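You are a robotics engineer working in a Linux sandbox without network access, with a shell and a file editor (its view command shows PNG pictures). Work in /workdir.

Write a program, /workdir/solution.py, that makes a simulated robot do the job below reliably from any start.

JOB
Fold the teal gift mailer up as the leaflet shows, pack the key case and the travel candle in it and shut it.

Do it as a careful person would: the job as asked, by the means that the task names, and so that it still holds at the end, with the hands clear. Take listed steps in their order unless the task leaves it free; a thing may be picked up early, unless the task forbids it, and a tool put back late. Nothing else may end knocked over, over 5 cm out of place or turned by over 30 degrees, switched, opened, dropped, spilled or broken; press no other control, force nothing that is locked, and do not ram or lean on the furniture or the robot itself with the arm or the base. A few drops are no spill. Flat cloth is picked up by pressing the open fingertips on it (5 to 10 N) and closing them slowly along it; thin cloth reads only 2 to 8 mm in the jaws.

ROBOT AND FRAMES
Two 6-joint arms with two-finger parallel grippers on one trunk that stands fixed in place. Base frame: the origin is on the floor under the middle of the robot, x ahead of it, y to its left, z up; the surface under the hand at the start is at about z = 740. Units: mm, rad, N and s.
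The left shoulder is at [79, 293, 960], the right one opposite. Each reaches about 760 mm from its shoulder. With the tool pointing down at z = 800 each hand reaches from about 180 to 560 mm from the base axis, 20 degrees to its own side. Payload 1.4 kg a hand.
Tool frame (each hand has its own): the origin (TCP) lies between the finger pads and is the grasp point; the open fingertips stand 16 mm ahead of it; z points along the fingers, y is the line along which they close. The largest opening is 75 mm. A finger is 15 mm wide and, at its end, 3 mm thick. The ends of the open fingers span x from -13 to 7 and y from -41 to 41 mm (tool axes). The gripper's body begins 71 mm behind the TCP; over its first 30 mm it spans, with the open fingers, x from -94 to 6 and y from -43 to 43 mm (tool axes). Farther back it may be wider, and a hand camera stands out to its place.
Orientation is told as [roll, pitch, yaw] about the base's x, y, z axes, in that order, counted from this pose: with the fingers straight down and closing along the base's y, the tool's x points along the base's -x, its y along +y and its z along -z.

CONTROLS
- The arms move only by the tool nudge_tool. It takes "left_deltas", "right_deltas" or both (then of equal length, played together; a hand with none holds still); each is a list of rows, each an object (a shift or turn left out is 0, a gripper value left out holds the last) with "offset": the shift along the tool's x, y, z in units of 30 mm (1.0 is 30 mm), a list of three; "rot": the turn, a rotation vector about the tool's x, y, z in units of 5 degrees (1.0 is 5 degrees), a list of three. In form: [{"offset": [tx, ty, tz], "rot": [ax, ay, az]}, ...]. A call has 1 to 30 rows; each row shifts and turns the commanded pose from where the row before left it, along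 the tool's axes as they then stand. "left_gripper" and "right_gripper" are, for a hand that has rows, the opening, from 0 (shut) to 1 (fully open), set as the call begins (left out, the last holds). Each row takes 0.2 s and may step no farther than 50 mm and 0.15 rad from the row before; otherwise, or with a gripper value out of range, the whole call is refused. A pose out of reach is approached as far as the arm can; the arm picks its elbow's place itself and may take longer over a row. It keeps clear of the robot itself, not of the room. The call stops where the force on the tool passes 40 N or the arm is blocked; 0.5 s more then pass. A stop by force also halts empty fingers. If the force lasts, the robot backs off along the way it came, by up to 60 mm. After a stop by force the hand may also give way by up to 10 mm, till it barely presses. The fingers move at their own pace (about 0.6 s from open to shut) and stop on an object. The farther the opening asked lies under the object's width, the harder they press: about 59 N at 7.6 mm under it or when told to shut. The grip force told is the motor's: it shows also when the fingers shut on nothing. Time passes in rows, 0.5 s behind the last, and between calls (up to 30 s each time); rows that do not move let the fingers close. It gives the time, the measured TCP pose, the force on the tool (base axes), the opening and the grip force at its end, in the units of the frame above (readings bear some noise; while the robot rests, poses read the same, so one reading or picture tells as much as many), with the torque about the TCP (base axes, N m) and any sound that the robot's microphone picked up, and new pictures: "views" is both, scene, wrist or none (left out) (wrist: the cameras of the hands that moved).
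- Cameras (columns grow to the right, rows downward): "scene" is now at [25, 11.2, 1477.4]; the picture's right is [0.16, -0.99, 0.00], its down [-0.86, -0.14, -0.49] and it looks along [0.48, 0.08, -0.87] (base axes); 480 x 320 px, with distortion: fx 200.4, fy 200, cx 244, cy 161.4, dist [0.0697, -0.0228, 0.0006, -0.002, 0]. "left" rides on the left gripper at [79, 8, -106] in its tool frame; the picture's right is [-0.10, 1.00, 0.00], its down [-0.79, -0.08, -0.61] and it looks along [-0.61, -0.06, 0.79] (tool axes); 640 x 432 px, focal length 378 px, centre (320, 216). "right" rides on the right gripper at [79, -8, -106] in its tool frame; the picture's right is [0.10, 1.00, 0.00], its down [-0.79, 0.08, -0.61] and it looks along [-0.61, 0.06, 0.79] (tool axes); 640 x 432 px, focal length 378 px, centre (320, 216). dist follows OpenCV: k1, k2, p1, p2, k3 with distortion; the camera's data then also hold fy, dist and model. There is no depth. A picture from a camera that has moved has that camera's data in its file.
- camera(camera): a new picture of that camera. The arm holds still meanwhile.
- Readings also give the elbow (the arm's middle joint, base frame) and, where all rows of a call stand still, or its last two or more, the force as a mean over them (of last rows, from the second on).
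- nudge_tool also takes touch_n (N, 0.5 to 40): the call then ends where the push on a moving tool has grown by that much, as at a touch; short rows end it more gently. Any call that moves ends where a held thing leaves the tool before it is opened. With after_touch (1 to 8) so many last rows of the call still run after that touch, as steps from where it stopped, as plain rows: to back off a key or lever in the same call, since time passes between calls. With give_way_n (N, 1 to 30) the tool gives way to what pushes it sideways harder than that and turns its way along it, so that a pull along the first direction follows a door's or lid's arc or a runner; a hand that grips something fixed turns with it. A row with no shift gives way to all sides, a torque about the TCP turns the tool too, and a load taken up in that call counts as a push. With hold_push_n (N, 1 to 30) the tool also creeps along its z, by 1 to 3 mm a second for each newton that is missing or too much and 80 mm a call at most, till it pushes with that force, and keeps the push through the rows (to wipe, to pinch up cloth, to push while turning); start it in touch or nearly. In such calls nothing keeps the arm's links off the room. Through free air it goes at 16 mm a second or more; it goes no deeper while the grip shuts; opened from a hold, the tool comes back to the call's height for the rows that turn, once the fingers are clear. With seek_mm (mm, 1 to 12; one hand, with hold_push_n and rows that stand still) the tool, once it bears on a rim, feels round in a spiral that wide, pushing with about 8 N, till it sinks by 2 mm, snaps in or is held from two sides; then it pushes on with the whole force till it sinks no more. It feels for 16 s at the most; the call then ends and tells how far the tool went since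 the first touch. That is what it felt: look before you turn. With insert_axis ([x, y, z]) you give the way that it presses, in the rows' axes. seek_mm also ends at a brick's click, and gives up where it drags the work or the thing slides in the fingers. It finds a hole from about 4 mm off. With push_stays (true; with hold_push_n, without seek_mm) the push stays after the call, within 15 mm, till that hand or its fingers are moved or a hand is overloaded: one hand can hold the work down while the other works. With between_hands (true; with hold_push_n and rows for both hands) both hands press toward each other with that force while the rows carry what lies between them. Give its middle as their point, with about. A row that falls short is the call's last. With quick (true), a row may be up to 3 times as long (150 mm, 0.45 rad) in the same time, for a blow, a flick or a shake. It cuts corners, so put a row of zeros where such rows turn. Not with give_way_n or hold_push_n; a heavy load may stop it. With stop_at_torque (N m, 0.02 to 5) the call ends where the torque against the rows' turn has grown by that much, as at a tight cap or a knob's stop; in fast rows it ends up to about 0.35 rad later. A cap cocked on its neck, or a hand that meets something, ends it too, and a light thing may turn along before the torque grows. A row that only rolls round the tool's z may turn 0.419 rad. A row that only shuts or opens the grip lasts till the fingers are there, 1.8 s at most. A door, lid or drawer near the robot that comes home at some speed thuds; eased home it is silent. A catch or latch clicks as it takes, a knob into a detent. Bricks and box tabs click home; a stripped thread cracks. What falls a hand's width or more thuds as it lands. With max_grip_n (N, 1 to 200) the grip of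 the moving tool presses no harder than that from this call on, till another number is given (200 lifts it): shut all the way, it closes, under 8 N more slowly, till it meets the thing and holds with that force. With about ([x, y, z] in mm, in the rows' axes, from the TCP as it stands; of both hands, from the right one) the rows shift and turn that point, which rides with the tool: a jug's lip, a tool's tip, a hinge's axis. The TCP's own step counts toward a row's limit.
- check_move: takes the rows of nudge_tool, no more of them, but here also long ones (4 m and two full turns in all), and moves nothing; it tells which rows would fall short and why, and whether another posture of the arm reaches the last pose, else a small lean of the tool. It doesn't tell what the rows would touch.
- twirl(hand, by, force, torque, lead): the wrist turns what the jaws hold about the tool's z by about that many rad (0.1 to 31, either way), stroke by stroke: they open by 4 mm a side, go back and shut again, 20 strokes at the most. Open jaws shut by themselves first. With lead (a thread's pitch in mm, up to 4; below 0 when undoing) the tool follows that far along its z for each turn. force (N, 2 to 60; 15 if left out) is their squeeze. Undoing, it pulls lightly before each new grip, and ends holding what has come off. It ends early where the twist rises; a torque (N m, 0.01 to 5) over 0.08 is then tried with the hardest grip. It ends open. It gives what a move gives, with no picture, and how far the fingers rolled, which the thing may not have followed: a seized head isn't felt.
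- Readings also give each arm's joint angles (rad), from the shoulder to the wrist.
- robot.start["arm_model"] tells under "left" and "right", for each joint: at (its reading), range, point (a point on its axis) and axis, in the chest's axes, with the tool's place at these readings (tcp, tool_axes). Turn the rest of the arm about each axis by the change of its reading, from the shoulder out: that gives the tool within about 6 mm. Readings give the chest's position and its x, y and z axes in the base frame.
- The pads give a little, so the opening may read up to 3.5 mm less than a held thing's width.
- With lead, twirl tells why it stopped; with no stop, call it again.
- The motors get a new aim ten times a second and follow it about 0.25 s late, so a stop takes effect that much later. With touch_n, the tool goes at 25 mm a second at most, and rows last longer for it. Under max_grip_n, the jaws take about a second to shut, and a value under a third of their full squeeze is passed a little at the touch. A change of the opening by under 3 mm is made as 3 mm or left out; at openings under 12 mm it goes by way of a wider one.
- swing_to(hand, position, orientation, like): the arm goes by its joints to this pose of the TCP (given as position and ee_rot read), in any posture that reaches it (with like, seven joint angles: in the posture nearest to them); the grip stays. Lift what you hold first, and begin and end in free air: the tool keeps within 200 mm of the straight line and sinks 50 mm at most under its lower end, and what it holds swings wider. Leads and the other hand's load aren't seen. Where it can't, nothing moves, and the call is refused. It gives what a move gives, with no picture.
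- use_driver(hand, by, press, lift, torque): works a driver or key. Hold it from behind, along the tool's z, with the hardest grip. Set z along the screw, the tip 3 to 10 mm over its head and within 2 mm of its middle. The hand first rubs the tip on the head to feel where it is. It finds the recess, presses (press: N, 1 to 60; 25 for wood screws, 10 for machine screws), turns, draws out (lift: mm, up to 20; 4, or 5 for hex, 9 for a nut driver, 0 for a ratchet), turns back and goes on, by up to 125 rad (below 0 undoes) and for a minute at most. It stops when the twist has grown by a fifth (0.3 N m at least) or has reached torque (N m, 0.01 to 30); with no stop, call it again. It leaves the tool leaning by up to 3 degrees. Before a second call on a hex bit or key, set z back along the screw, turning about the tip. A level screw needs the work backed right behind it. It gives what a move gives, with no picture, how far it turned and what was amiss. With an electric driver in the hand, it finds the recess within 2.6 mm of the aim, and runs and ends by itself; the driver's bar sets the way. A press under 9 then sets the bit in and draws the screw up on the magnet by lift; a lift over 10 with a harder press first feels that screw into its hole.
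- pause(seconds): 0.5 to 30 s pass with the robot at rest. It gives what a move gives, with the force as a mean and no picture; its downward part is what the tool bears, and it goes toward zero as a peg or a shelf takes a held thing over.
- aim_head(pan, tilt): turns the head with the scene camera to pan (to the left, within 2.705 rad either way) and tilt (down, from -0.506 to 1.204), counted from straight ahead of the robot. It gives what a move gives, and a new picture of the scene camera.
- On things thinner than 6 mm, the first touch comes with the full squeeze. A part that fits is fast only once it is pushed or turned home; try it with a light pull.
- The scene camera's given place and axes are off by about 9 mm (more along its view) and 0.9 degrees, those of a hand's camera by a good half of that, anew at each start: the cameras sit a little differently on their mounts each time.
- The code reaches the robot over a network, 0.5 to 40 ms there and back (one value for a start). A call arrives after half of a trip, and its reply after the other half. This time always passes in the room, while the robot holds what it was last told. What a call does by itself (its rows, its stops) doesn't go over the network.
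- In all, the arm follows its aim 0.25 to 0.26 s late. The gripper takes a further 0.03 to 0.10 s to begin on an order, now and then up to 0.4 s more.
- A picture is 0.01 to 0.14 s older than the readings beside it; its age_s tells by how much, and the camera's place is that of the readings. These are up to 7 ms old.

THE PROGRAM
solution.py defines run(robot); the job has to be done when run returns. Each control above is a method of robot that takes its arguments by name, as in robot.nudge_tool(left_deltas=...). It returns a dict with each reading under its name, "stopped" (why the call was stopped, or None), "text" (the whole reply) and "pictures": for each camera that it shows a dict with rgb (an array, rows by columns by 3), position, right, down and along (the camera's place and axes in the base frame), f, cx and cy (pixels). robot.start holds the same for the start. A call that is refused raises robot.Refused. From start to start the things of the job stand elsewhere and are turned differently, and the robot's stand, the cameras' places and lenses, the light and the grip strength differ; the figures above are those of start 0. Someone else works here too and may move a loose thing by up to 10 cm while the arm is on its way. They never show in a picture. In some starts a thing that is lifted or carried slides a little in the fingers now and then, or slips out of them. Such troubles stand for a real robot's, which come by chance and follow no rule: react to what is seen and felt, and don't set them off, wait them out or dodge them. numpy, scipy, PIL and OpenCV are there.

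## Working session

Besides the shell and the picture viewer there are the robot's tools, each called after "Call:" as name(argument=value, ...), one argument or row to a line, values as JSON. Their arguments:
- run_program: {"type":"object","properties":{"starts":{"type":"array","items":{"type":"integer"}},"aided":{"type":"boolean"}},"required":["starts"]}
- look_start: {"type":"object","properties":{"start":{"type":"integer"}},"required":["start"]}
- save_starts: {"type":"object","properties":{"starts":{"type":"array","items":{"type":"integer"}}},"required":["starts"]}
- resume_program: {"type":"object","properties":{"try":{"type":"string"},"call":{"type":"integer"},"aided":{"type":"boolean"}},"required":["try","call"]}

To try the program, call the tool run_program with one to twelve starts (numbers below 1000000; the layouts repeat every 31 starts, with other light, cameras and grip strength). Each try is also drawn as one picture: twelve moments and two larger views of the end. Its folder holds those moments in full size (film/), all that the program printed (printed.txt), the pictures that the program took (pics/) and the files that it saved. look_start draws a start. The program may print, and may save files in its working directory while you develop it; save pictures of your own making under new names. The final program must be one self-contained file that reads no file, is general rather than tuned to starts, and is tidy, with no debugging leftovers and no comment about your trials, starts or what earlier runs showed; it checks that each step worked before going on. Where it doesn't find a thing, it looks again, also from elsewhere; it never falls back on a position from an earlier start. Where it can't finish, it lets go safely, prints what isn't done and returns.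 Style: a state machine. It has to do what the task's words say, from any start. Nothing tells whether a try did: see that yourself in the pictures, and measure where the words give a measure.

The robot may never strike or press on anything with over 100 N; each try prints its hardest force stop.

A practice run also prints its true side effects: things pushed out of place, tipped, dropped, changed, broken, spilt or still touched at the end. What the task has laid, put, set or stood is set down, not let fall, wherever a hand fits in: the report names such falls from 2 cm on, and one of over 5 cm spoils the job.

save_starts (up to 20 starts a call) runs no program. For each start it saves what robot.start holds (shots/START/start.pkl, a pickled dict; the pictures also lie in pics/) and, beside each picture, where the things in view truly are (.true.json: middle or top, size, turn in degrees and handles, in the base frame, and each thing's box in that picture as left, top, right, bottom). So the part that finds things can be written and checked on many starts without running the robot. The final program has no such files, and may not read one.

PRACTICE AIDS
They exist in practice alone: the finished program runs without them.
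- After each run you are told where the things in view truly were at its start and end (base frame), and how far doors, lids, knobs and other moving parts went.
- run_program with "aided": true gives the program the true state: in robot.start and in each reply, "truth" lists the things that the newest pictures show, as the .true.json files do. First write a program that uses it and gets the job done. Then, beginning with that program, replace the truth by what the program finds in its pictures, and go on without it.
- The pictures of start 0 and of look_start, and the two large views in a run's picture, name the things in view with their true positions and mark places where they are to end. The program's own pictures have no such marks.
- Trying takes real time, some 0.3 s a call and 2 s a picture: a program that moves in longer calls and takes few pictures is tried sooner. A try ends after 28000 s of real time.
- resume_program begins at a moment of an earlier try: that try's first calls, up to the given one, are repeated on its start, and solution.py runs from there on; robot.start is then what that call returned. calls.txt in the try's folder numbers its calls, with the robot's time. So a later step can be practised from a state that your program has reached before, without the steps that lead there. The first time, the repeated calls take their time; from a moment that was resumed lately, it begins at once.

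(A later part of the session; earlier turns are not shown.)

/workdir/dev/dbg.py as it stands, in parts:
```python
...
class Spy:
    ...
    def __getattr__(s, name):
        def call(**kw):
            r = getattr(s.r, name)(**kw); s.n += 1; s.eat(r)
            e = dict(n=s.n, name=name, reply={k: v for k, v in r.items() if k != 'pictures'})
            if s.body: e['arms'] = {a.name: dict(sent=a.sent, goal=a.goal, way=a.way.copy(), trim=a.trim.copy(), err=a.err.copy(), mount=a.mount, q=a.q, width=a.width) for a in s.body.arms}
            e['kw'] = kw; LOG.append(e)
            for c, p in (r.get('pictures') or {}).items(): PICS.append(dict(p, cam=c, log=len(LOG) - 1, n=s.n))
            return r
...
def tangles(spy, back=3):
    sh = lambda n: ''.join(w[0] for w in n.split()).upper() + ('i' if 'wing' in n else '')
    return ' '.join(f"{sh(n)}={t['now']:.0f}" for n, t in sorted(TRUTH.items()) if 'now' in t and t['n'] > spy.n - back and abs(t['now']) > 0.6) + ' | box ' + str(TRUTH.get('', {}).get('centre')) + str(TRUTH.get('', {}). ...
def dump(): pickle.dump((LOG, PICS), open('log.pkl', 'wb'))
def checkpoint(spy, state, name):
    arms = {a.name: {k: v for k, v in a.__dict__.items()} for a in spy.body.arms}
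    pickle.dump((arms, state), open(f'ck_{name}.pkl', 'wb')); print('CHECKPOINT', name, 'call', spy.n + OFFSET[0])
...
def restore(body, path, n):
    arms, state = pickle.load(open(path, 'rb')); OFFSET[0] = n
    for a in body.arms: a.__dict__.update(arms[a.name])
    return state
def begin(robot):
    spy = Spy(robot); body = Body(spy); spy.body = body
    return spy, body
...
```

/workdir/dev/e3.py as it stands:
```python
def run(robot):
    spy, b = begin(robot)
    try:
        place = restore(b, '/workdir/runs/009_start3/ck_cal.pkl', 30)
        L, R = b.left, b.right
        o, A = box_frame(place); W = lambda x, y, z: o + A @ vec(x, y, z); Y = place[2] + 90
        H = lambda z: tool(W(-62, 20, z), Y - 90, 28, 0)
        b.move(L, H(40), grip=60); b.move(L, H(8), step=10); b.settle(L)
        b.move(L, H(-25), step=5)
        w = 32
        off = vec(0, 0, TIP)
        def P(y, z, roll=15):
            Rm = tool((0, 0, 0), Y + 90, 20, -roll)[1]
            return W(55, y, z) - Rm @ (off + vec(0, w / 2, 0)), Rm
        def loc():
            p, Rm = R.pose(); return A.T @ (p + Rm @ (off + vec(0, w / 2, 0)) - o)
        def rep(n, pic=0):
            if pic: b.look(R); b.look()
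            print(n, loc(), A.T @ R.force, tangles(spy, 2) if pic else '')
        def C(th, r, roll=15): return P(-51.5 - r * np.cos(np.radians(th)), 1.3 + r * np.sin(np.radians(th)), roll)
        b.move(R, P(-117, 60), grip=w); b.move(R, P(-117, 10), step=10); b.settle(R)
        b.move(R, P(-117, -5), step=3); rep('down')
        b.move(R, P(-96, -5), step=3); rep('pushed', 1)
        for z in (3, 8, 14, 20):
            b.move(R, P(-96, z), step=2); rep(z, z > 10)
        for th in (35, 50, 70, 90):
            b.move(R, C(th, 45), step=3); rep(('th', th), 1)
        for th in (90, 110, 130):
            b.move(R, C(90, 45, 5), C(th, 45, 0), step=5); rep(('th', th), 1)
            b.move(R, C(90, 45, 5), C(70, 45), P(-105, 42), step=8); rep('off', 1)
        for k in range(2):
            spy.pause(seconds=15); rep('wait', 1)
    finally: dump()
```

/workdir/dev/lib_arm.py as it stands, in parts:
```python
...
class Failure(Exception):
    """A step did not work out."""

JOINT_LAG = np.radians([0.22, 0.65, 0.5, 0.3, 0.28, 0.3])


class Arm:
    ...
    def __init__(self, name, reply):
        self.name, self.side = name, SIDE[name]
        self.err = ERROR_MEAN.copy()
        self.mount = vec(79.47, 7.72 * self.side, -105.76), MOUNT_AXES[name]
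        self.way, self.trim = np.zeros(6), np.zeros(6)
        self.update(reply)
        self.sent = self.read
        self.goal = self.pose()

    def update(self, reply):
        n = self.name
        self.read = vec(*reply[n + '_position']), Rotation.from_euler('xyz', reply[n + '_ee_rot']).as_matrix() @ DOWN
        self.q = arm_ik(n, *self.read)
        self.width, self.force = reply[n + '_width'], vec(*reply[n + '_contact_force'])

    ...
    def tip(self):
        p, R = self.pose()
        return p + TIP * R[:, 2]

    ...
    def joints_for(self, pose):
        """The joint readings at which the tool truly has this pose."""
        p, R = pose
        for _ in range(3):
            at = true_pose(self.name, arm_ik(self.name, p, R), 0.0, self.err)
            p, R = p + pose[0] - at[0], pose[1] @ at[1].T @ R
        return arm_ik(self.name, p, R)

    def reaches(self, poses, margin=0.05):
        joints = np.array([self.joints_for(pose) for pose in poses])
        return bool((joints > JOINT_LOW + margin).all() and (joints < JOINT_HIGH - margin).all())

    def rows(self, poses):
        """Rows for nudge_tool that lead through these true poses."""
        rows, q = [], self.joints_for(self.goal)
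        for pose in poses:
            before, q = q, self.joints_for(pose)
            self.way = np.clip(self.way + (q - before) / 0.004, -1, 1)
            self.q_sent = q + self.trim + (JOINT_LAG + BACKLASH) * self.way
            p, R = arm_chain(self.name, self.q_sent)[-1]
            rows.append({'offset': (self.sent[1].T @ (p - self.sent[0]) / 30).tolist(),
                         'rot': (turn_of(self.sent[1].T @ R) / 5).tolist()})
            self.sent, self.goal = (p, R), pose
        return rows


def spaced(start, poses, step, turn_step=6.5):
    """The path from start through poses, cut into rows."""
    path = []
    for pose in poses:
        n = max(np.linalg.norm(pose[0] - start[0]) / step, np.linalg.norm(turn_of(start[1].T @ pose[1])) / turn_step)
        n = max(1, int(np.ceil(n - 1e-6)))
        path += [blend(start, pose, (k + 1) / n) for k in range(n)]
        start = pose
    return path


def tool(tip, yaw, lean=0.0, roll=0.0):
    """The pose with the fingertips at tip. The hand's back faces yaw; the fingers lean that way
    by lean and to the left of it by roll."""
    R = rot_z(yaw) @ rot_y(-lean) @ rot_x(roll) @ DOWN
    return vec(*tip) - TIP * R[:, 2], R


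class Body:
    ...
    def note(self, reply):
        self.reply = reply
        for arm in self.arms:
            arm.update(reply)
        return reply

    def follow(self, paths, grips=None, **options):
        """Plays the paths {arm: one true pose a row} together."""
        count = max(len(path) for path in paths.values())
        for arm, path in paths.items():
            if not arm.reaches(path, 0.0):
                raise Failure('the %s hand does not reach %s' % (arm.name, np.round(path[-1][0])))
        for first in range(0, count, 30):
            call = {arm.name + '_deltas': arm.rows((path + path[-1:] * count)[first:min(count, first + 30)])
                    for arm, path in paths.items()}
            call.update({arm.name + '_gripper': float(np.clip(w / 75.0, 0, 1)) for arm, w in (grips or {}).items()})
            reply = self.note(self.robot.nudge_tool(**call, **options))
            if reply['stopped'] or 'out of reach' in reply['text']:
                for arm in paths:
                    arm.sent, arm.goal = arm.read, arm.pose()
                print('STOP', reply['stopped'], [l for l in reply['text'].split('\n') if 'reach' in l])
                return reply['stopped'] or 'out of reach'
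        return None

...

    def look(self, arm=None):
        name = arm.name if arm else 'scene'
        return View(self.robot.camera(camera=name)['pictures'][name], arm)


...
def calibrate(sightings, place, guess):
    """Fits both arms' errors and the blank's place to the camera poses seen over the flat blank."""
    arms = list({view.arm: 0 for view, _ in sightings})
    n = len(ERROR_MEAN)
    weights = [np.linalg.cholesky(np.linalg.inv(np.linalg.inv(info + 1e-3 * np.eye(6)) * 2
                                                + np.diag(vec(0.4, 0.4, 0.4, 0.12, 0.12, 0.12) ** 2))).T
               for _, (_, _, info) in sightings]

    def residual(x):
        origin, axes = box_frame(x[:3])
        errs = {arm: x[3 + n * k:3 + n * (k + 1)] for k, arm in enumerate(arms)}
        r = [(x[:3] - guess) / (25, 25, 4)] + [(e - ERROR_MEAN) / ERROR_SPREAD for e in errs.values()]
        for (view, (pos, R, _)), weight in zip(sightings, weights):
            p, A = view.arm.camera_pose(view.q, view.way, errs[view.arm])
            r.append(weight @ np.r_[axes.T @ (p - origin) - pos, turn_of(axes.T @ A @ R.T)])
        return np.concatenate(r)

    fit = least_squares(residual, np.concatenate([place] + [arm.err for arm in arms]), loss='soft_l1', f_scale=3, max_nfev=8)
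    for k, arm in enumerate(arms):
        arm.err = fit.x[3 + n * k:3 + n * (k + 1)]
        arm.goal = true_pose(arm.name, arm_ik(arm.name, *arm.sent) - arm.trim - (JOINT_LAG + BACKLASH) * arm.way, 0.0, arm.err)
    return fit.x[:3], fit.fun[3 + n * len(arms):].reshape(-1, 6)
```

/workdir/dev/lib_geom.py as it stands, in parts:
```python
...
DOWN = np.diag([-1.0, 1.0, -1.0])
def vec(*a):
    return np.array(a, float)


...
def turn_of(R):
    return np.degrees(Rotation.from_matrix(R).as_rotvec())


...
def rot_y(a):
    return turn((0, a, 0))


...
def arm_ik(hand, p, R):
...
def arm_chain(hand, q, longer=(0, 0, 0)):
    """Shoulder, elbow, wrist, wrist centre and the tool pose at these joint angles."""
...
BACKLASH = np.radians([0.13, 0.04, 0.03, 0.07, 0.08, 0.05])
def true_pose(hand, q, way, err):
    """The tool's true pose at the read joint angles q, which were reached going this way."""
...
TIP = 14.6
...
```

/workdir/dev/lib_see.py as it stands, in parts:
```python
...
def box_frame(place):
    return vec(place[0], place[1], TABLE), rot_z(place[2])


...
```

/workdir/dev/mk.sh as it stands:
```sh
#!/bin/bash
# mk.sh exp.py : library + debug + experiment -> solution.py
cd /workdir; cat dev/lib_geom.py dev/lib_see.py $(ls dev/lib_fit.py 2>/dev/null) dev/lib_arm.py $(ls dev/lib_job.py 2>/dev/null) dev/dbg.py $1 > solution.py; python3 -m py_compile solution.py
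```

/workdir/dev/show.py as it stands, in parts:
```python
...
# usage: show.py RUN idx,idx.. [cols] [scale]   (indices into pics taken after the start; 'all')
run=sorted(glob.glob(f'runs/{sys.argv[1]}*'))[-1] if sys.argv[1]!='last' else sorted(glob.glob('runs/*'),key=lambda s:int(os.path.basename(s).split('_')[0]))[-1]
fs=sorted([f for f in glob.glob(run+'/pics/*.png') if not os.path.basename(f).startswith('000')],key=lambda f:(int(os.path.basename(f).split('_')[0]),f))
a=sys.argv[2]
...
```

```bash
cd /workdir; cat > dev/stiff.py <<'EOF'
import sys,pickle,glob
exec(open('dev/lib_geom.py').read())
np.set_printoptions(precision=2,suppress=True,linewidth=170)
def jac(hand,q):
    p,R=arm_chain(hand,q)[-1]; J=[]
    for e in np.eye(6):
        p2,R2=arm_chain(hand,q+1e-4*e)[-1]; J.append(np.r_[(p2-p)/1000,np.radians(turn_of(R2@R.T))]/1e-4)
    return np.array(J).T
D={'left':[],'right':[]}
for run in sys.argv[1:]:
    LOG,_=pickle.load(open(run+'/log.pkl','rb'))
    for e in LOG:
        if e['name']!='nudge_tool' or 'arms' not in e or e['reply']['stopped']: continue
        r=e['reply']
        for h in D:
            a=e['arms'][h]
            read=vec(*r[h+'_position']),Rotation.from_euler('xyz',r[h+'_ee_rot']).as_matrix()@DOWN
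            q=arm_ik(h,*read); qs=arm_ik(h,*a['sent'])
            tau=jac(h,q).T@np.r_[r[h+'_contact_force'],r[h+'_ft_torque']]
            D[h].append(np.r_[qs-q,tau,q])
import matplotlib
EOF
sed -i '$d' dev/stiff.py; cat >> dev/stiff.py <<'EOF'
for h,d in D.items():
    d=np.array(d); print(h,len(d))
    for k in range(0,len(d),1 if h=='right' else 8): print(np.degrees(d[k,:6]),-d[k,6:12])
EOF
python3 dev/stiff.py runs/013_start3; python3 - <<'EOF'
import pickle
LOG,_=pickle.load(open('/workdir/runs/013_start3/log.pkl','rb'))
print(LOG[8]['reply']['text'])
EOF
```

```text
left 24
[ 0.12  0.37 -0.17 -0.51 -0.61 -0.66] [-0.09 -0.77 -2.1  -1.33  0.01 -0.25]
[ 0.33  5.17  1.19 -4.86  0.32 -0.55] [ 0.77  7.08  1.85 -0.78  0.41 -0.19]
[ 0.41  5.12  1.23 -4.78  0.57 -0.57] [ 0.92  6.81  1.71 -0.76  0.24 -0.26]
right 24
[-0.3  -0.73  0.68  0.2   0.28  0.44] [-0.22 -0.04  0.76  0.76  0.17 -0.03]
[-0.3  -0.73  0.68  0.2   0.28  0.44] [-0.14  0.1   0.88  0.78  0.09  0.04]
[-0.3  -0.82  0.77  0.09  0.29  0.45] [-0.11  0.11  0.93  0.77  0.1   0.01]
[ 0.13  0.4   0.73 -1.03 -0.28 -0.48] [ 0.27  0.38  0.38  0.1  -0.2   0.04]
[-0.03  0.84  0.35 -0.88 -0.37 -0.48] [ 0.05  0.33  0.16 -0.02 -0.04 -0.03]
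[-0.11  0.45  0.21 -0.82 -0.55 -0.68] [-0.07  0.05  0.55  0.27  0.04 -0.02]
[-0.06  0.12  0.12 -0.18 -0.23 -0.66] [ 0.11  0.35  0.2   0.03 -0.06 -0.06]
[-0.08 -0.19  0.01  0.04 -0.01 -0.35] [ 0.06 -0.49 -0.93 -0.44 -0.02 -0.09]
[ 0.01  1.82  0.59 -2.63  0.08 -0.31] [-0.01  2.72  0.1  -0.61  0.02 -0.09]
[-0.9   2.64 -0.78 -5.56  2.39 -1.98] [-0.88  2.87 -1.51 -1.82  0.64 -0.45]
[-0.78 -0.33 -0.38 -1.51  0.33 -1.15] [-0.29 -0.44 -0.88 -0.53  0.22 -0.17]
[-0.41 -0.93 -0.35  0.13  0.22 -0.9 ] [-0.23 -0.55 -0.35 -0.1   0.18 -0.05]
[-0.26 -0.81 -0.49  0.52  0.11 -0.57] [ 0.01 -1.06 -1.06 -0.39  0.03 -0.08]
[-0.28 -0.81 -0.45  0.63  0.15 -0.54] [-0.18 -0.55 -0.47 -0.13  0.17 -0.04]
[-0.26 -0.82 -0.53  0.57 -0.14 -0.54] [-0.47 -0.77 -0.41 -0.05  0.28 -0.11]
[-0.26 -0.64 -0.52  0.42 -0.5  -0.59] [-0.18 -0.7  -0.72 -0.26  0.09 -0.12]
[-0.27  0.28 -0.39  0.44 -0.4  -0.42] [-0.37 -0.26 -1.73 -1.08  0.17 -0.26]
[-0.32  0.44 -0.43  0.33 -0.58 -0.43] [-0.26 -0.46 -1.23 -0.68  0.13 -0.2 ]
[-0.29  0.71 -0.77  0.71 -0.32 -0.38] [ 0.33  0.12  0.16  0.14 -0.17  0.09]
[ 0.39 -0.58  0.36 -0.54  0.59  0.49] [ 0.09  0.09  0.92  0.57 -0.02  0.15]
[-0.32  0.73 -1.01  0.87 -0.31 -0.44] [-0.48 -0.77 -2.38 -1.57  0.14 -0.27]
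[ 0.25 -1.08  0.57 -0.39  0.41  0.54] [ 0.27  0.4   1.67  0.98 -0.12  0.2 ]
[-0.29  0.74 -0.94  0.81 -0.33 -0.42] [-0.26 -0.44 -1.42 -0.94  0.06 -0.18]
[-0.04 -0.63  0.13 -0.23  0.2   0.3 ] [0.02 0.07 1.27 0.83 0.04 0.15]
time: 61.1
left_position: [385.3, 44.5, 760.7]
left_ee_rot: [0.019, -0.541, -1.457]
left_contact_force: [-5.1, 6.7, 22.9]
left_ft_torque: [0.18, 0.26, -0.11]
left_width: 59.8
left_grasp_force: 0.0
left_joint angles: [0.581, 0.625, 0.0, 1.977, 0.157, 1.176, -0.792]
left_elbow: [206.1, 203.8, 1174.0]
right_position: [277.1, -92.4, 757.8]
right_ee_rot: [-0.211, -0.372, 1.676]
right_contact_force: [-3.9, -3.9, 14.8]
right_ft_torque: [-0.13, 0.31, 0.05]
right_width: 32.2
right_grasp_force: 0.0
right_joint angles: [0.791, 0.323, 0.0, 2.522, -0.105, 1.428, -0.817]
right_elbow: [132.8, -226.0, 1209.8]
right joints allow a turn about the tool's z of: [1.222, -1.222]
chest position: [-0.6, 0.0, 959.9]
chest axes: [[1.0, 0.0, 0.0005], [0.0, 1.0, -0.0001], [-0.0005, 0.0001, 1.0]]
head pan, tilt: [-0.059, 1.04]
```

```bash
cd /workdir; python3 - <<'EOF'
s=open('dev/lib_arm.py').read()
s=s.replace('''JOINT_LAG = np.radians([0.22, 0.65, 0.5, 0.3, 0.28, 0.3])
''','''JOINT_LAG = np.radians([0.25, 0.7, 0.55, 0.35, 0.3, 0.35])    # how far friction keeps a joint behind its aim
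JOINT_STIFFNESS = vec(80, 80, 80, 10, 10, 10) * 1000            # N mm a rad
NO_PUSH = np.zeros(3)
''')
s=s.replace('''        self.way, self.trim = np.zeros(6), np.zeros(6)
        self.update(reply)
        self.sent = self.read
        self.goal = self.pose()
''','''        self.way, self.push = np.zeros(6), NO_PUSH
        self.lead = np.array([-JOINT_LAG, JOINT_LAG])
        self.update(reply)
        self.sent, self.q_goal = self.read, self.q
        self.goal = self.pose()
''')
a=s.index('    def rows(self, poses):'); b=s.index('def spaced')
s=s[:a]+'''    def jacobian(self, q):
        """How the fingertips move with each joint."""
        tips = [p + TIP * R[:, 2] for p, R in (arm_chain(self.name, q + 1e-4 * e)[-1] for e in np.eye(7, 6))]
        return (np.array(tips[:6]) - tips[6]) / 1e-4

    def lead_now(self):
        return (self.lead[0] * (1 - self.way) + self.lead[1] * (1 + self.way)) / 2 + BACKLASH * self.way

    def felt(self):
        """The force with which the fingertips push, from how far the joints lie behind their aims."""
        torque = (arm_ik(self.name, *self.sent) - self.q - self.lead.mean(0)) * JOINT_STIFFNESS
        doubt = JOINT_LAG * JOINT_STIFFNESS
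        return np.linalg.lstsq(self.jacobian(self.q) / doubt[:, None], torque / doubt, rcond=None)[0]

    def rows(self, poses, pushes):
        """Rows for nudge_tool that lead through these true poses while the fingertips push so."""
        rows = []
        for pose, push in zip(poses, pushes):
            q = self.joints_for(pose)
            self.way = np.clip(self.way + (q - self.q_goal) / 0.004, -1, 1)
            strain = self.jacobian(q) @ push / JOINT_STIFFNESS if push.any() else 0.0
            p, R = arm_chain(self.name, q + self.lead_now() + strain)[-1]
            rows.append({'offset': (self.sent[1].T @ (p - self.sent[0]) / 30).tolist(),
                         'rot': (turn_of(self.sent[1].T @ R) / 5).tolist()})
            self.sent, self.goal, self.q_goal, self.push = (p, R), pose, q, push
        return rows

    def learn_lag(self):
        """Corrects the lead of each joint that has come to rest off its goal in free air."""
        miss = self.q_goal + BACKLASH * self.way - self.q
        for j in np.flatnonzero(np.abs(miss) > 0.0006):
            if abs(self.way[j]) > 0.5:
                k = int(self.way[j] > 0)
                self.lead[k, j] = np.clip(self.lead[k, j] + miss[j], *np.sort((2 * k - 1) * vec(-1, 3.5) * JOINT_LAG[j]))
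            self.way[j] = np.sign(miss[j])


'''+s[b:]
a=s.index('    def follow(self'); b=s.index('    def look(self')
s=s[:a]+'''    def follow(self, paths, grips=None, pushes=None, **options):
        """Plays the paths {arm: one true pose a row} together. The pushes grow evenly to {arm: force}."""
        count = max(len(path) for path in paths.values())
        ramps = {}
        for arm, path in paths.items():
            if not arm.reaches(path, 0.0):
                raise Failure('the %s hand does not reach %s' % (arm.name, np.round(path[-1][0])))
            ramps[arm] = np.linspace(arm.push, (pushes or {}).get(arm, arm.push), count + 1)[1:]
        for first in range(0, count, 30):
            part = slice(first, min(count, first + 30))
            call = {arm.name + '_deltas': arm.rows((path + path[-1:] * count)[part], ramps[arm][part])
                    for arm, path in paths.items()}
            call.update({arm.name + '_gripper': float(np.clip(w / 75.0, 0, 1)) for arm, w in (grips or {}).items()})
            reply = self.note(self.robot.nudge_tool(**call, **options))
            if reply['stopped'] or 'out of reach' in reply['text']:
                for arm in paths:
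                    arm.sent, arm.goal, arm.q_goal, arm.push = arm.read, arm.pose(), arm.q, NO_PUSH
                print('STOP', reply['stopped'], [l for l in reply['text'].split('\\n') if 'reach' in l])
                return reply['stopped'] or 'out of reach'
        return None

    def move(self, arm, *poses, step=36.0, grip=None, push=None, **options):
        path = spaced(arm.goal, poses or [arm.goal], step)
        if push is not None:
            path += path[-1:] * (int(np.linalg.norm(push - arm.push) / 4) + 1 - len(path))
        return self.follow({arm: path}, None if grip is None else {arm: grip}, None if push is None else {arm: push}, **options)

    def settle(self, arm, within=0.7, tries=4):
        """Corrects the aim till the tool, free of contact, rests at its goal."""
        for _ in range(tries):
            if np.linalg.norm(arm.tip() - arm.goal[0] - TIP * arm.goal[1][:, 2]) < within:
                break
            arm.learn_lag()
            self.follow({arm: [arm.goal]})

'''+s[b:]
s=s.replace("arm.goal = true_pose(arm.name, arm_ik(arm.name, *arm.sent) - arm.trim - (JOINT_LAG + BACKLASH) * arm.way, 0.0, arm.err)","arm.goal = true_pose(arm.name, arm.q_goal, 0.0, arm.err)")
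open('dev/lib_arm.py','w').write(s)
s=open('dev/dbg.py').read()
s=s.replace("trim=a.trim.copy()","lead=a.lead.copy(), push=a.push")
s=s.replace("    for a in body.arms: a.__dict__.update(arms[a.name])\n","    for a in body.arms: a.__dict__.update(arms[a.name]); a.q_goal = a.joints_for(a.goal)\n")
open('dev/dbg.py','w').write(s)
s=open('dev/e3.py').read()
s=s.replace("b.move(L, H(-25), step=5)","b.move(L, H(5.5), step=5); b.move(L, push=vec(0, 0, -16)); print('hold', A.T @ (L.tip() - o), L.felt(), L.force)")
s=s.replace("A.T @ R.force,","A.T @ R.felt(), A.T @ (L.tip() - o),")
a=s.index("        b.move(R, P(-117, 60)"); b=s.index("        for th in (35, 50")
s=s[:a]+'''        b.move(R, P(-113, 60), grip=w); b.move(R, P(-113, 8), step=10); b.settle(R); rep('over')
        b.move(R, P(-113, 2), step=2, push=vec(0, 0, -3)); rep('down')
        b.move(R, P(-110, 2), step=1, push=A @ vec(0, 5, -2)); rep('pushed', 1)
        for z in (6, 10, 15, 22):
            b.move(R, P(-51.5 - np.sqrt(58.5 ** 2 - (z - 2) ** 2), z), step=2, push=A @ vec(0, 4, 0)); rep(z, z > 8)
        b.move(R, C(35, 45), step=3, push=NO_PUSH)
'''+s[b:]
open('dev/e3.py','w').write(s)
EOF
dev/mk.sh dev/e3.py
```

```text
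(no output)
```

Call:
resume_program(
  try="runs/009_start3",
  call=30,
  aided=true,
)

```text
start 3: the program ran to its end; ended at 124 s after 61 calls; force stops 0; side effects: gift is still touched; picture: runs/014_start3/film.png
truly, at the start (base frame, mm): teal gift mailer middle [376.0, -16.0, 741.0], turned -82.0 degrees; key case middle [475.0, 291.0, 748.0], turned -176.0 degrees; teal gift mailer inside top [380.0, -15.0, 743.0], turned -82.0 degrees; travel candle middle [473.0, -322.0, 749.0], turned -135.0 degrees; teal gift mailer left outer wall middle [359.0, 101.0, 741.0], turned to -0.0 degrees (shut 90.0, open 0.0); teal gift mailer left wall top middle [354.0, 133.0, 741.0], turned to -0.0 degrees (shut 90.0, open 0.0); teal gift mailer left front ear middle [282.0, 79.0, 741.0], turned to -0.0 degrees (shut 90.0, open 0.0); teal gift mailer left inner wall middle [349.0, 165.0, 741.0], turned to -0.0 degrees (shut 90.0, open 0.0); teal gift mailer left back ear middle [439.0, 102.0, 741.0], turned to 0.0 degrees (shut 90.0, open 0.0); teal gift mailer front wall middle [296.0, -28.0, 741.0], turned to 0.0 degrees (shut 90.0, open 0.0); teal gift mailer back wall middle [456.0, -4.0, 741.0], turned to -0.0 degrees (shut 90.0, open 0.0); teal gift mailer left lid wing middle [520.0, 105.0, 741.0], turned to 0.0 degrees (shut 90.0, open 0.0); teal gift mailer lid middle [535.0, 7.0, 741.0], turned to -0.0 degrees (shut 90.0, open 0.0); teal gift mailer right front ear middle [313.0, -134.0, 741.0], turned to -0.0 degrees (shut 90.0, open 0.0); teal gift mailer right outer wall middle [393.0, -133.0, 741.0], turned to -0.0 degrees (shut 90.0, open 0.0); teal gift mailer right back ear middle [470.0, -111.0, 741.0], turned to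 0.0 degrees (shut 90.0, open 0.0)
truly, at the end (base frame, mm): teal gift mailer middle [379.0, -16.0, 741.0], turned -80.0 degrees; key case middle [475.0, 291.0, 748.0], turned -176.0 degrees; teal gift mailer inside top [383.0, -15.0, 743.0], turned -80.0 degrees; travel candle middle [473.0, -322.0, 749.0], turned -135.0 degrees; teal gift mailer left outer wall middle [358.0, 100.0, 741.0], turned to 0.0 degrees (shut 90.0, open 0.0); teal gift mailer left back ear middle [439.0, 104.0, 742.0], turned to 0.0 degrees (shut 90.0, open 0.0); teal gift mailer right front ear middle [320.0, -136.0, 742.0], turned to -0.0 degrees (shut 90.0, open 0.0); teal gift mailer left wall top middle [353.0, 133.0, 742.0], turned to -0.0 degrees (shut 90.0, open 0.0); teal gift mailer front wall middle [300.0, -30.0, 742.0], turned to -0.0 degrees (shut 90.0, open 0.0); teal gift mailer back wall middle [459.0, -1.0, 741.0], turned to 0.0 degrees (shut 90.0, open 0.0); teal gift mailer left front ear middle [282.0, 76.0, 742.0], turned to 0.0 degrees (shut 90.0, open 0.0); teal gift mailer left inner wall middle [347.0, 164.0, 742.0], turned to -0.0 degrees (shut 90.0, open 0.0); teal gift mailer left lid wing middle [520.0, 109.0, 742.0], turned to 0.0 degrees (shut 90.0, open 0.0); teal gift mailer lid middle [537.0, 13.0, 742.0], turned to -0.0 degrees (shut 90.0, open 0.0); teal gift mailer right inner wall middle [412.0, -196.0, 742.0], turned to -0.0 degrees (shut 90.0, open 0.0); teal gift mailer right back ear middle [477.0, -108.0, 742.0], turned to 0.0 degrees (shut 90.0, open 0.0)
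truly, parts that move: teal gift mailer left outer wall turns from 90 (shut) to 0 (open) degrees: -0 at the start, -0 to -0 on the way, 0 at the end; teal gift mailer left wall top turns from 90 (shut) to 0 (open) degrees: -0 at the start, -0 to -0 on the way, -0 at the end; teal gift mailer left front ear turns from 90 (shut) to 0 (open) degrees: -0 at the start, -0 to -0 on the way, 0 at the end; teal gift mailer left inner wall turns from 90 (shut) to 0 (open) degrees: -0 at the start, -0 to -0 on the way, -0 at the end; teal gift mailer left back ear turns from 90 (shut) to 0 (open) degrees: 0 at the start, 0 to 0 on the way, 0 at the end; teal gift mailer front wall turns from 90 (shut) to 0 (open) degrees: 0 at the start, 0 to 0 on the way, -0 at the end; teal gift mailer back wall turns from 90 (shut) to 0 (open) degrees: -0 at the start, -0 to -0 on the way, 0 at the end; teal gift mailer left lid wing turns from 90 (shut) to 0 (open) degrees: 0 at the start, 0 to 0 on the way, 0 at the end
hold [-66.1  17.4   3.2] [  0.4  -0.4 -16.9] [-1.1 -0.3 17.1]
over [  54.7 -112.9    7.7] [ 0.5 -0.8  3.8] [-66.2  17.3   3.1] 
down [  57.5 -115.8    2.4] [ -1.6   2.7 -10.2] [-66.2  17.4   3.1] 
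pushed [  55.3 -104.4    2.9] [-0.8  5.  -4.9] [-66.6  18.1   3.1]  | box [379.0, -16.0, 741.0]-80.0
6 [ 48.9 -88.2  15.5] [0.4 0.2 1.7] [-66.7  18.4   3.1] 
10 [ 44.5 -79.9  23.9] [ 0.7 -0.5  1.4] [-66.7  18.4   3.1]  | box [379.0, -16.0, 741.0]-80.0
15 [ 45.4 -77.6  28.3] [ 1.1 -1.9  3.3] [-66.7  18.4   3.1]  | box [379.0, -16.0, 741.0]-80.0
22 [ 48.2 -75.3  36.8] [ 0.3 -0.9  2. ] [-66.7  18.4   3.1]  | box [379.0, -16.0, 741.0]-80.0
('th', 35) [ 54.7 -87.3  27.7] [-0.2 -0.3 -1.4] [-66.7  18.4   3.1]  | box [379.0, -16.0, 741.0]-80.0
('th', 50) [ 55.3 -80.2  35.7] [ 0.4 -1.3  3.5] [-66.7  18.4   3.1]  | box [379.0, -16.0, 741.0]-80.0
('th', 70) [ 54.8 -66.7  44.2] [-0.4 -0.  -1.7] [-66.7  18.4   3.1]  | box [379.0, -16.0, 741.0]-80.0
('th', 90) [ 54.7 -50.8  47.2] [-0.5  0.2 -1.8] [-66.7  18.4   3.1]  | box [379.0, -16.0, 741.0]-80.0
('th', 90) [ 55.2 -51.2  47.7] [-0.  -0.5  0.6] [-66.7  18.4   3.1]  | box [379.0, -16.0, 741.0]-80.0
off [  54.4 -105.1   42.9] [-0.   0.5 -0. ] [-66.7  18.4   3.1]  | box [379.0, -16.0, 741.0]-80.0
('th', 110) [ 55.8 -35.6  43. ] [-0.2 -0.4  0.8] [-66.7  18.4   3.1]  | box [379.0, -16.0, 741.0]-80.0
off [  54.3 -105.5   42.7] [0.2 0.3 0.5] [-66.7  18.4   3.1]  | box [379.0, -16.0, 741.0]-80.0
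('th', 130) [ 55.1 -23.2  37.2] [ 0.2 -0.6  0.8] [-66.7  18.5   3.1]  | box [379.0, -16.0, 741.0]-80.0
off [  55.2 -106.2   42.5] [ 0.2 -0.1  0.9] [-66.7  18.5   3.1]  | box [379.0, -16.0, 741.0]-80.0
wait [  55.2 -106.2   42.5] [ 0.2 -0.1  0.9] [-66.7  18.5   3.1]  | box [379.0, -16.0, 741.0]-80.0
wait [  55.2 -106.2   42.5] [ 0.2 -0.1  0.9] [-66.7  18.5   3.1]  | box [379.0, -16.0, 741.0]-80.0
```

```bash
cd /workdir; cat $(ls -d runs/* | tail -1)/printed.txt
```

```text
hold [-66.1  17.4   3.2] [  0.4  -0.4 -16.9] [-1.1 -0.3 17.1]
over [  54.7 -112.9    7.7] [ 0.5 -0.8  3.8] [-66.2  17.3   3.1] 
down [  57.5 -115.8    2.4] [ -1.6   2.7 -10.2] [-66.2  17.4   3.1] 
pushed [  55.3 -104.4    2.9] [-0.8  5.  -4.9] [-66.6  18.1   3.1]  | box [379.0, -16.0, 741.0]-80.0
6 [ 48.9 -88.2  15.5] [0.4 0.2 1.7] [-66.7  18.4   3.1] 
10 [ 44.5 -79.9  23.9] [ 0.7 -0.5  1.4] [-66.7  18.4   3.1]  | box [379.0, -16.0, 741.0]-80.0
15 [ 45.4 -77.6  28.3] [ 1.1 -1.9  3.3] [-66.7  18.4   3.1]  | box [379.0, -16.0, 741.0]-80.0
22 [ 48.2 -75.3  36.8] [ 0.3 -0.9  2. ] [-66.7  18.4   3.1]  | box [379.0, -16.0, 741.0]-80.0
('th', 35) [ 54.7 -87.3  27.7] [-0.2 -0.3 -1.4] [-66.7  18.4   3.1]  | box [379.0, -16.0, 741.0]-80.0
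('th', 50) [ 55.3 -80.2  35.7] [ 0.4 -1.3  3.5] [-66.7  18.4   3.1]  | box [379.0, -16.0, 741.0]-80.0
('th', 70) [ 54.8 -66.7  44.2] [-0.4 -0.  -1.7] [-66.7  18.4   3.1]  | box [379.0, -16.0, 741.0]-80.0
('th', 90) [ 54.7 -50.8  47.2] [-0.5  0.2 -1.8] [-66.7  18.4   3.1]  | box [379.0, -16.0, 741.0]-80.0
('th', 90) [ 55.2 -51.2  47.7] [-0.  -0.5  0.6] [-66.7  18.4   3.1]  | box [379.0, -16.0, 741.0]-80.0
off [  54.4 -105.1   42.9] [-0.   0.5 -0. ] [-66.7  18.4   3.1]  | box [379.0, -16.0, 741.0]-80.0
('th', 110) [ 55.8 -35.6  43. ] [-0.2 -0.4  0.8] [-66.7  18.4   3.1]  | box [379.0, -16.0, 741.0]-80.0
off [  54.3 -105.5   42.7] [0.2 0.3 0.5] [-66.7  18.4   3.1]  | box [379.0, -16.0, 741.0]-80.0
('th', 130) [ 55.1 -23.2  37.2] [ 0.2 -0.6  0.8] [-66.7  18.5   3.1]  | box [379.0, -16.0, 741.0]-80.0
off [  55.2 -106.2   42.5] [ 0.2 -0.1  0.9] [-66.7  18.5   3.1]  | box [379.0, -16.0, 741.0]-80.0
wait [  55.2 -106.2   42.5] [ 0.2 -0.1  0.9] [-66.7  18.5   3.1]  | box [379.0, -16.0, 741.0]-80.0
wait [  55.2 -106.2   42.5] [ 0.2 -0.1  0.9] [-66.7  18.5   3.1]  | box [379.0, -16.0, 741.0]-80.0
```

```bash
cd /workdir; cat > dev/e4.py <<'EOF'
def run(robot):
    spy, b = begin(robot)
    try:
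        place = restore(b, '/workdir/runs/009_start3/ck_cal.pkl', 30)
        L, R = b.left, b.right
        o, A = box_frame(place); W = lambda x, y, z: o + A @ vec(x, y, z); Y = place[2] + 90
        H = lambda z: tool(W(-50, 0, z), Y - 90, 22, 0)
        b.move(L, H(40), grip=75); b.move(L, H(8), step=10); b.settle(L)
        b.move(L, H(5), step=5); b.move(L, push=vec(0, 0, -18)); print('hold', A.T @ (L.tip() - o), L.felt(), L.force)
        w = 50
        off = vec(0, -w / 2, TIP)
        def P(x, z, roll=15):
            Rm = tool((0, 0, 0), Y, 0, roll)[1]
            return W(x, 22, z) - Rm @ off, Rm
        def loc():
            p, Rm = R.pose(); return A.T @ (p + Rm @ off - o)
        def rep(n, pic=0):
            if pic: b.look(R)
            if pic > 1: b.look()
            print(n, loc(), A.T @ R.felt(), A.T @ (L.tip() - o), tangles(spy, pic) if pic else '')
        def C(th, r, roll=15): return P(88.2 + r * np.cos(np.radians(th)), 1.3 + r * np.sin(np.radians(th)), roll)
        b.move(R, P(214, 60), grip=w); b.move(R, P(214, 6), step=10); b.settle(R); rep('over')
        b.move(R, P(214, 0.5), step=2, push=vec(0, 0, -2)); rep('down')
        b.move(R, P(210.4, 0.5), step=1, push=A @ vec(-5, 0, -2)); rep('pushed', 1)
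        for th in (2, 5, 10, 15, 22, 30):
            b.move(R, C(th, 122), step=2, push=A @ vec(-3.5, 0, 0)); rep(th, th > 4)
        b.move(R, C(35, 112, 25), step=3, push=NO_PUSH); rep('under', 1)
        for th in (50, 70, 90):
            b.move(R, C(th, 100, 20), step=5); rep(('th', th), 1)
        b.move(R, C(70, 100), C(50, 100), P(215, 80), step=8); rep('off', 2)
        spy.pause(seconds=10); rep('wait', 1)
        checkpoint(spy, place, 'side')
    finally: dump()
EOF
dev/mk.sh dev/e4.py
```

```text
(no output)
```

Call:
resume_program(
  try="runs/009_start3",
  call=30,
  aided=true,
)

```text
start 3: the program ran to its end; ended at 96 s after 41 calls; force stops 0; side effects: gift is still touched; picture: runs/015_start3/film.png
truly, at the start (base frame, mm): teal gift mailer middle [376.0, -16.0, 741.0], turned -82.0 degrees; key case middle [475.0, 291.0, 748.0], turned -176.0 degrees; teal gift mailer inside top [380.0, -15.0, 743.0], turned -82.0 degrees; travel candle middle [473.0, -322.0, 749.0], turned -135.0 degrees; teal gift mailer left outer wall middle [359.0, 101.0, 741.0], turned to -0.0 degrees (shut 90.0, open 0.0); teal gift mailer left wall top middle [354.0, 133.0, 741.0], turned to -0.0 degrees (shut 90.0, open 0.0); teal gift mailer left front ear middle [282.0, 79.0, 741.0], turned to -0.0 degrees (shut 90.0, open 0.0); teal gift mailer left inner wall middle [349.0, 165.0, 741.0], turned to -0.0 degrees (shut 90.0, open 0.0); teal gift mailer left back ear middle [439.0, 102.0, 741.0], turned to 0.0 degrees (shut 90.0, open 0.0); teal gift mailer front wall middle [296.0, -28.0, 741.0], turned to 0.0 degrees (shut 90.0, open 0.0); teal gift mailer back wall middle [456.0, -4.0, 741.0], turned to -0.0 degrees (shut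 90.0, open 0.0); teal gift mailer left lid wing middle [520.0, 105.0, 741.0], turned to 0.0 degrees (shut 90.0, open 0.0); teal gift mailer lid middle [535.0, 7.0, 741.0], turned to -0.0 degrees (shut 90.0, open 0.0); teal gift mailer right front ear middle [313.0, -134.0, 741.0], turned to -0.0 degrees (shut 90.0, open 0.0); teal gift mailer right outer wall middle [393.0, -133.0, 741.0], turned to -0.0 degrees (shut 90.0, open 0.0); teal gift mailer right back ear middle [470.0, -111.0, 741.0], turned to 0.0 degrees (shut 90.0, open 0.0)
truly, at the end (base frame, mm): teal gift mailer middle [376.0, -16.0, 741.0], turned -82.0 degrees; key case middle [475.0, 291.0, 748.0], turned -176.0 degrees; teal gift mailer inside top [380.0, -15.0, 743.0], turned -82.0 degrees; travel candle middle [473.0, -322.0, 749.0], turned -135.0 degrees; teal gift mailer left outer wall middle [359.0, 101.0, 741.0], turned to 0.0 degrees (shut 90.0, open 0.0); teal gift mailer left front ear middle [281.0, 79.0, 742.0], turned to 0.0 degrees (shut 90.0, open 0.0); teal gift mailer left back ear middle [439.0, 102.0, 741.0], turned to 0.0 degrees (shut 90.0, open 0.0); teal gift mailer left wall top middle [354.0, 134.0, 742.0], turned to -0.0 degrees (shut 90.0, open 0.0); teal gift mailer front wall middle [296.0, -27.0, 741.0], turned to 0.0 degrees (shut 90.0, open 0.0); teal gift mailer back wall middle [456.0, -4.0, 741.0], turned to 0.0 degrees (shut 90.0, open 0.0); teal gift mailer right inner wall middle [402.0, -197.0, 742.0], turned to 0.0 degrees (shut 90.0, open 0.0); teal gift mailer right wall top middle [398.0, -165.0, 742.0], turned to -0.1 degrees (shut 90.0, open 0.0); teal gift mailer right outer wall middle [393.0, -132.0, 742.0], turned to 0.1 degrees (shut 90.0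, open 0.0); teal gift mailer left inner wall middle [349.0, 165.0, 742.0], turned to -0.0 degrees (shut 90.0, open 0.0); teal gift mailer right back ear middle [470.0, -110.0, 742.0], turned to 0.0 degrees (shut 90.0, open 0.0); teal gift mailer right front ear middle [313.0, -134.0, 742.0], turned to -0.0 degrees (shut 90.0, open 0.0)
truly, parts that move: teal gift mailer left outer wall turns from 90 (shut) to 0 (open) degrees: -0 at the start, -0 to -0 on the way, 0 at the end; teal gift mailer left wall top turns from 90 (shut) to 0 (open) degrees: -0 at the start, -0 to -0 on the way, -0 at the end; teal gift mailer left front ear turns from 90 (shut) to 0 (open) degrees: -0 at the start, -0 to -0 on the way, 0 at the end; teal gift mailer left inner wall turns from 90 (shut) to 0 (open) degrees: -0 at the start, -0 to -0 on the way, -0 at the end; teal gift mailer left back ear turns from 90 (shut) to 0 (open) degrees: 0 at the start, 0 to 0 on the way, 0 at the end; teal gift mailer front wall turns from 90 (shut) to 0 (open) degrees: 0 at the start, 0 to 0 on the way, 0 at the end; teal gift mailer back wall turns from 90 (shut) to 0 (open) degrees: -0 at the start, -0 to -0 on the way, 0 at the end; teal gift mailer left lid wing turns from 90 (shut) to 0 (open) degrees: 0 at the start, 0 to 0 on the way, 0 at the end
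hold [-52.6  -1.9   2.8] [  0.2  -0.6 -19.6] [ 1.  -1.  18.8]
over [214.   22.1   6.2] [-0.1  0.2  0.9] [-52.6  -1.9   2.8] 
down [213.8  24.5   1.4] [-0.9 -0.3 -3.7] [-52.6  -1.9   2.8] 
pushed [210.   24.3   1.9] [-5.9 -0.4 -5. ] [-52.7  -1.9   2.7]  | box [376.0, -16.0, 741.0]-82.0
2 [210.3  24.    3.9] [-3.5 -0.3  0.2] [-52.7  -1.9   2.8] 
5 [210.2  23.6  10.1] [-3.5 -0.3  0.3] [-52.7  -1.9   2.8] RIW=1 ROW=3 RWT=1 | box [376.0, -16.0, 741.0]-82.0
10 [208.7  23.8  21.1] [-3.5 -0.3  0.5] [-52.7  -1.9   2.8] RIW=4 ROW=5 RWT=4 | box [376.0, -16.0, 741.0]-82.0
15 [191.2  23.1  33.6] [-0.5  0.2  2.5] [-52.7  -1.9   2.8]  | box [376.0, -16.0, 741.0]-82.0
22 [184.3  20.4  48. ] [-0.1  0.2  2.1] [-52.7  -1.9   2.8]  | box [376.0, -16.0, 741.0]-82.0
30 [176.9  21.   62.2] [0.  0.1 2.3] [-52.7  -1.9   2.8]  | box [376.0, -16.0, 741.0]-82.0
under [179.5  22.2  67.5] [0.1 0.1 0.4] [-52.5  -1.8   2.8]  | box [376.0, -16.0, 741.0]-82.0
('th', 50) [150.7  22.2  78.6] [0.4 0.1 0.3] [-52.6  -1.9   2.8]  | box [376.0, -16.0, 741.0]-82.0
('th', 70) [120.3  22.1  94.5] [0.5 0.  0. ] [-52.5  -1.8   2.9]  | box [376.0, -16.0, 741.0]-82.0
('th', 90) [ 86.4  22.1 102.7] [-0.1 -0.3 -1.5] [-52.5  -1.8   2.9]  | box [376.0, -16.0, 741.0]-82.0
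off [213.6  24.2  79.9] [0.7 0.1 2. ] [-52.5  -1.8   2.9]  | box [376.0, -16.0, 741.0]-82.0
wait [213.6  24.2  79.9] [0.7 0.1 2. ] [-52.5  -1.8   2.9]  | box [376.0, -16.0, 741.0]-82.0
CHECKPOINT side call 71
```

```bash
cd /workdir; cat > dev/zoom.py <<'EOF'
import sys,glob,cv2,numpy as np,os
# zoom.py RUN idx,.. x0 y0 w h scale cols
run=sorted(glob.glob(f'runs/{sys.argv[1]}*'))[-1] if sys.argv[1]!='last' else sorted(glob.glob('runs/*'),key=lambda s:int(os.path.basename(s).split('_')[0]))[-1]
fs=sorted([f for f in glob.glob(run+'/pics/*.png') if not os.path.basename(f).startswith('000')],key=lambda f:(int(os.path.basename(f).split('_')[0]),f))
x,y,w,h,sc,cols=map(int,sys.argv[3:9]);ims=[]
for i in map(int,sys.argv[2].split(',')):
    im=cv2.resize(cv2.imread(fs[i])[y:y+h,x:x+w],None,fx=sc,fy=sc,interpolation=cv2.INTER_CUBIC);im=(255*(im/255.)**0.7).astype('uint8')
    cv2.putText(im,f'{i}',(3,14),0,0.5,(0,0,255),1);ims.append(im)
while len(ims)%cols:ims.append(ims[0]*0)
cv2.imwrite('v/a.png',np.vstack([np.hstack(ims[i:i+cols]) for i in range(0,len(ims),cols)]))
EOF
python3 dev/zoom.py last 0,1,2,3 190 115 80 80 5 4
```

```text
(no output)
```

View /workdir/v/a.png

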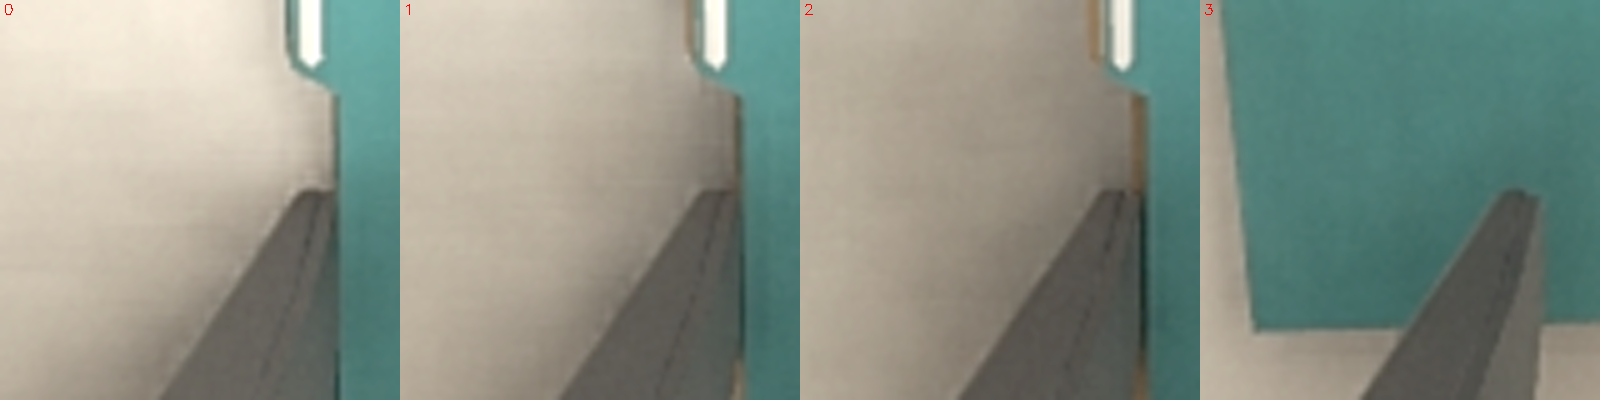

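```bash
cd /workdir; cat > dev/e5.py <<'EOF'
def run(robot):
    spy, b = begin(robot)
    try:
        place = restore(b, '/workdir/runs/015_start3/ck_side.pkl', 71)
        L, R = b.left, b.right
        o, A = box_frame(place); W = lambda x, y, z: o + A @ vec(x, y, z); Y = place[2] + 90
        w = 50
        off = vec(0, -w / 2, TIP)
        def P(x, z, roll=15, lean=0):
            Rm = tool((0, 0, 0), Y, 0, roll)[1] @ rot_y(lean)
            return W(x, 24, z) - Rm @ off, Rm
        def loc():
            p, Rm = R.pose(); return A.T @ (p + Rm @ off - o)
        def rep(n, pic=0):
            if pic: b.look(R)
            if pic > 1: b.look()
            print(n, loc(), A.T @ R.felt(), tangles(spy, pic).split('|')[0] if pic else '')
        def C(th, r, roll=15, lean=0): return P(88.2 + r * np.cos(np.radians(th)), 1.3 + r * np.sin(np.radians(th)), roll, lean)
        for name, r0, r1, lean, N, quick in [('quick', 15, 15, 0, 4, 1), ('flat', 2, 2, 0, 4, 0), ('lean+', 15, 15, 20, 4, 0), ('lean-', 15, 15, -20, 4, 0), ('flat lean', 2, 20, 20, 4, 0), ('hard', 10, 10, 0, 7, 0)]:
            print('==', name)
            b.move(R, P(214, 30, r0), grip=w); b.move(R, P(214, 5, r0), step=10); b.settle(R)
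            b.move(R, P(214, 0.5, r0), step=2, push=vec(0, 0, -2))
            b.move(R, P(210.4, 0.5, r0), step=1, push=A @ vec(-N - 1, 0, -2)); rep('pushed')
            if quick:
                b.move(R, C(3, 122), step=2, push=A @ vec(-N, 0, 0))
                b.move(R, C(10, 122), C(18, 121), step=8); rep(18, 1)
            else:
                b.move(R, C(3, 122, r0), step=2, push=A @ vec(-N, 0, 0)); rep(3)
                b.move(R, C(4, 122, r1, lean), step=0.4); rep(4, 1)
                for th in (10, 14, 18):
                    b.move(R, C(th, 121.5, r1, lean), step=3); rep(th, th == 18)
            spy.pause(seconds=4); b.move(R); rep('waited', 1)
            b.move(R, C(2, 122, r1, lean), step=10, push=NO_PUSH); b.move(R, P(220, 12, r1, lean), step=5)
        rep('end', 1)
    finally: dump()
EOF
dev/mk.sh dev/e5.py
```

```text
(no output)
```

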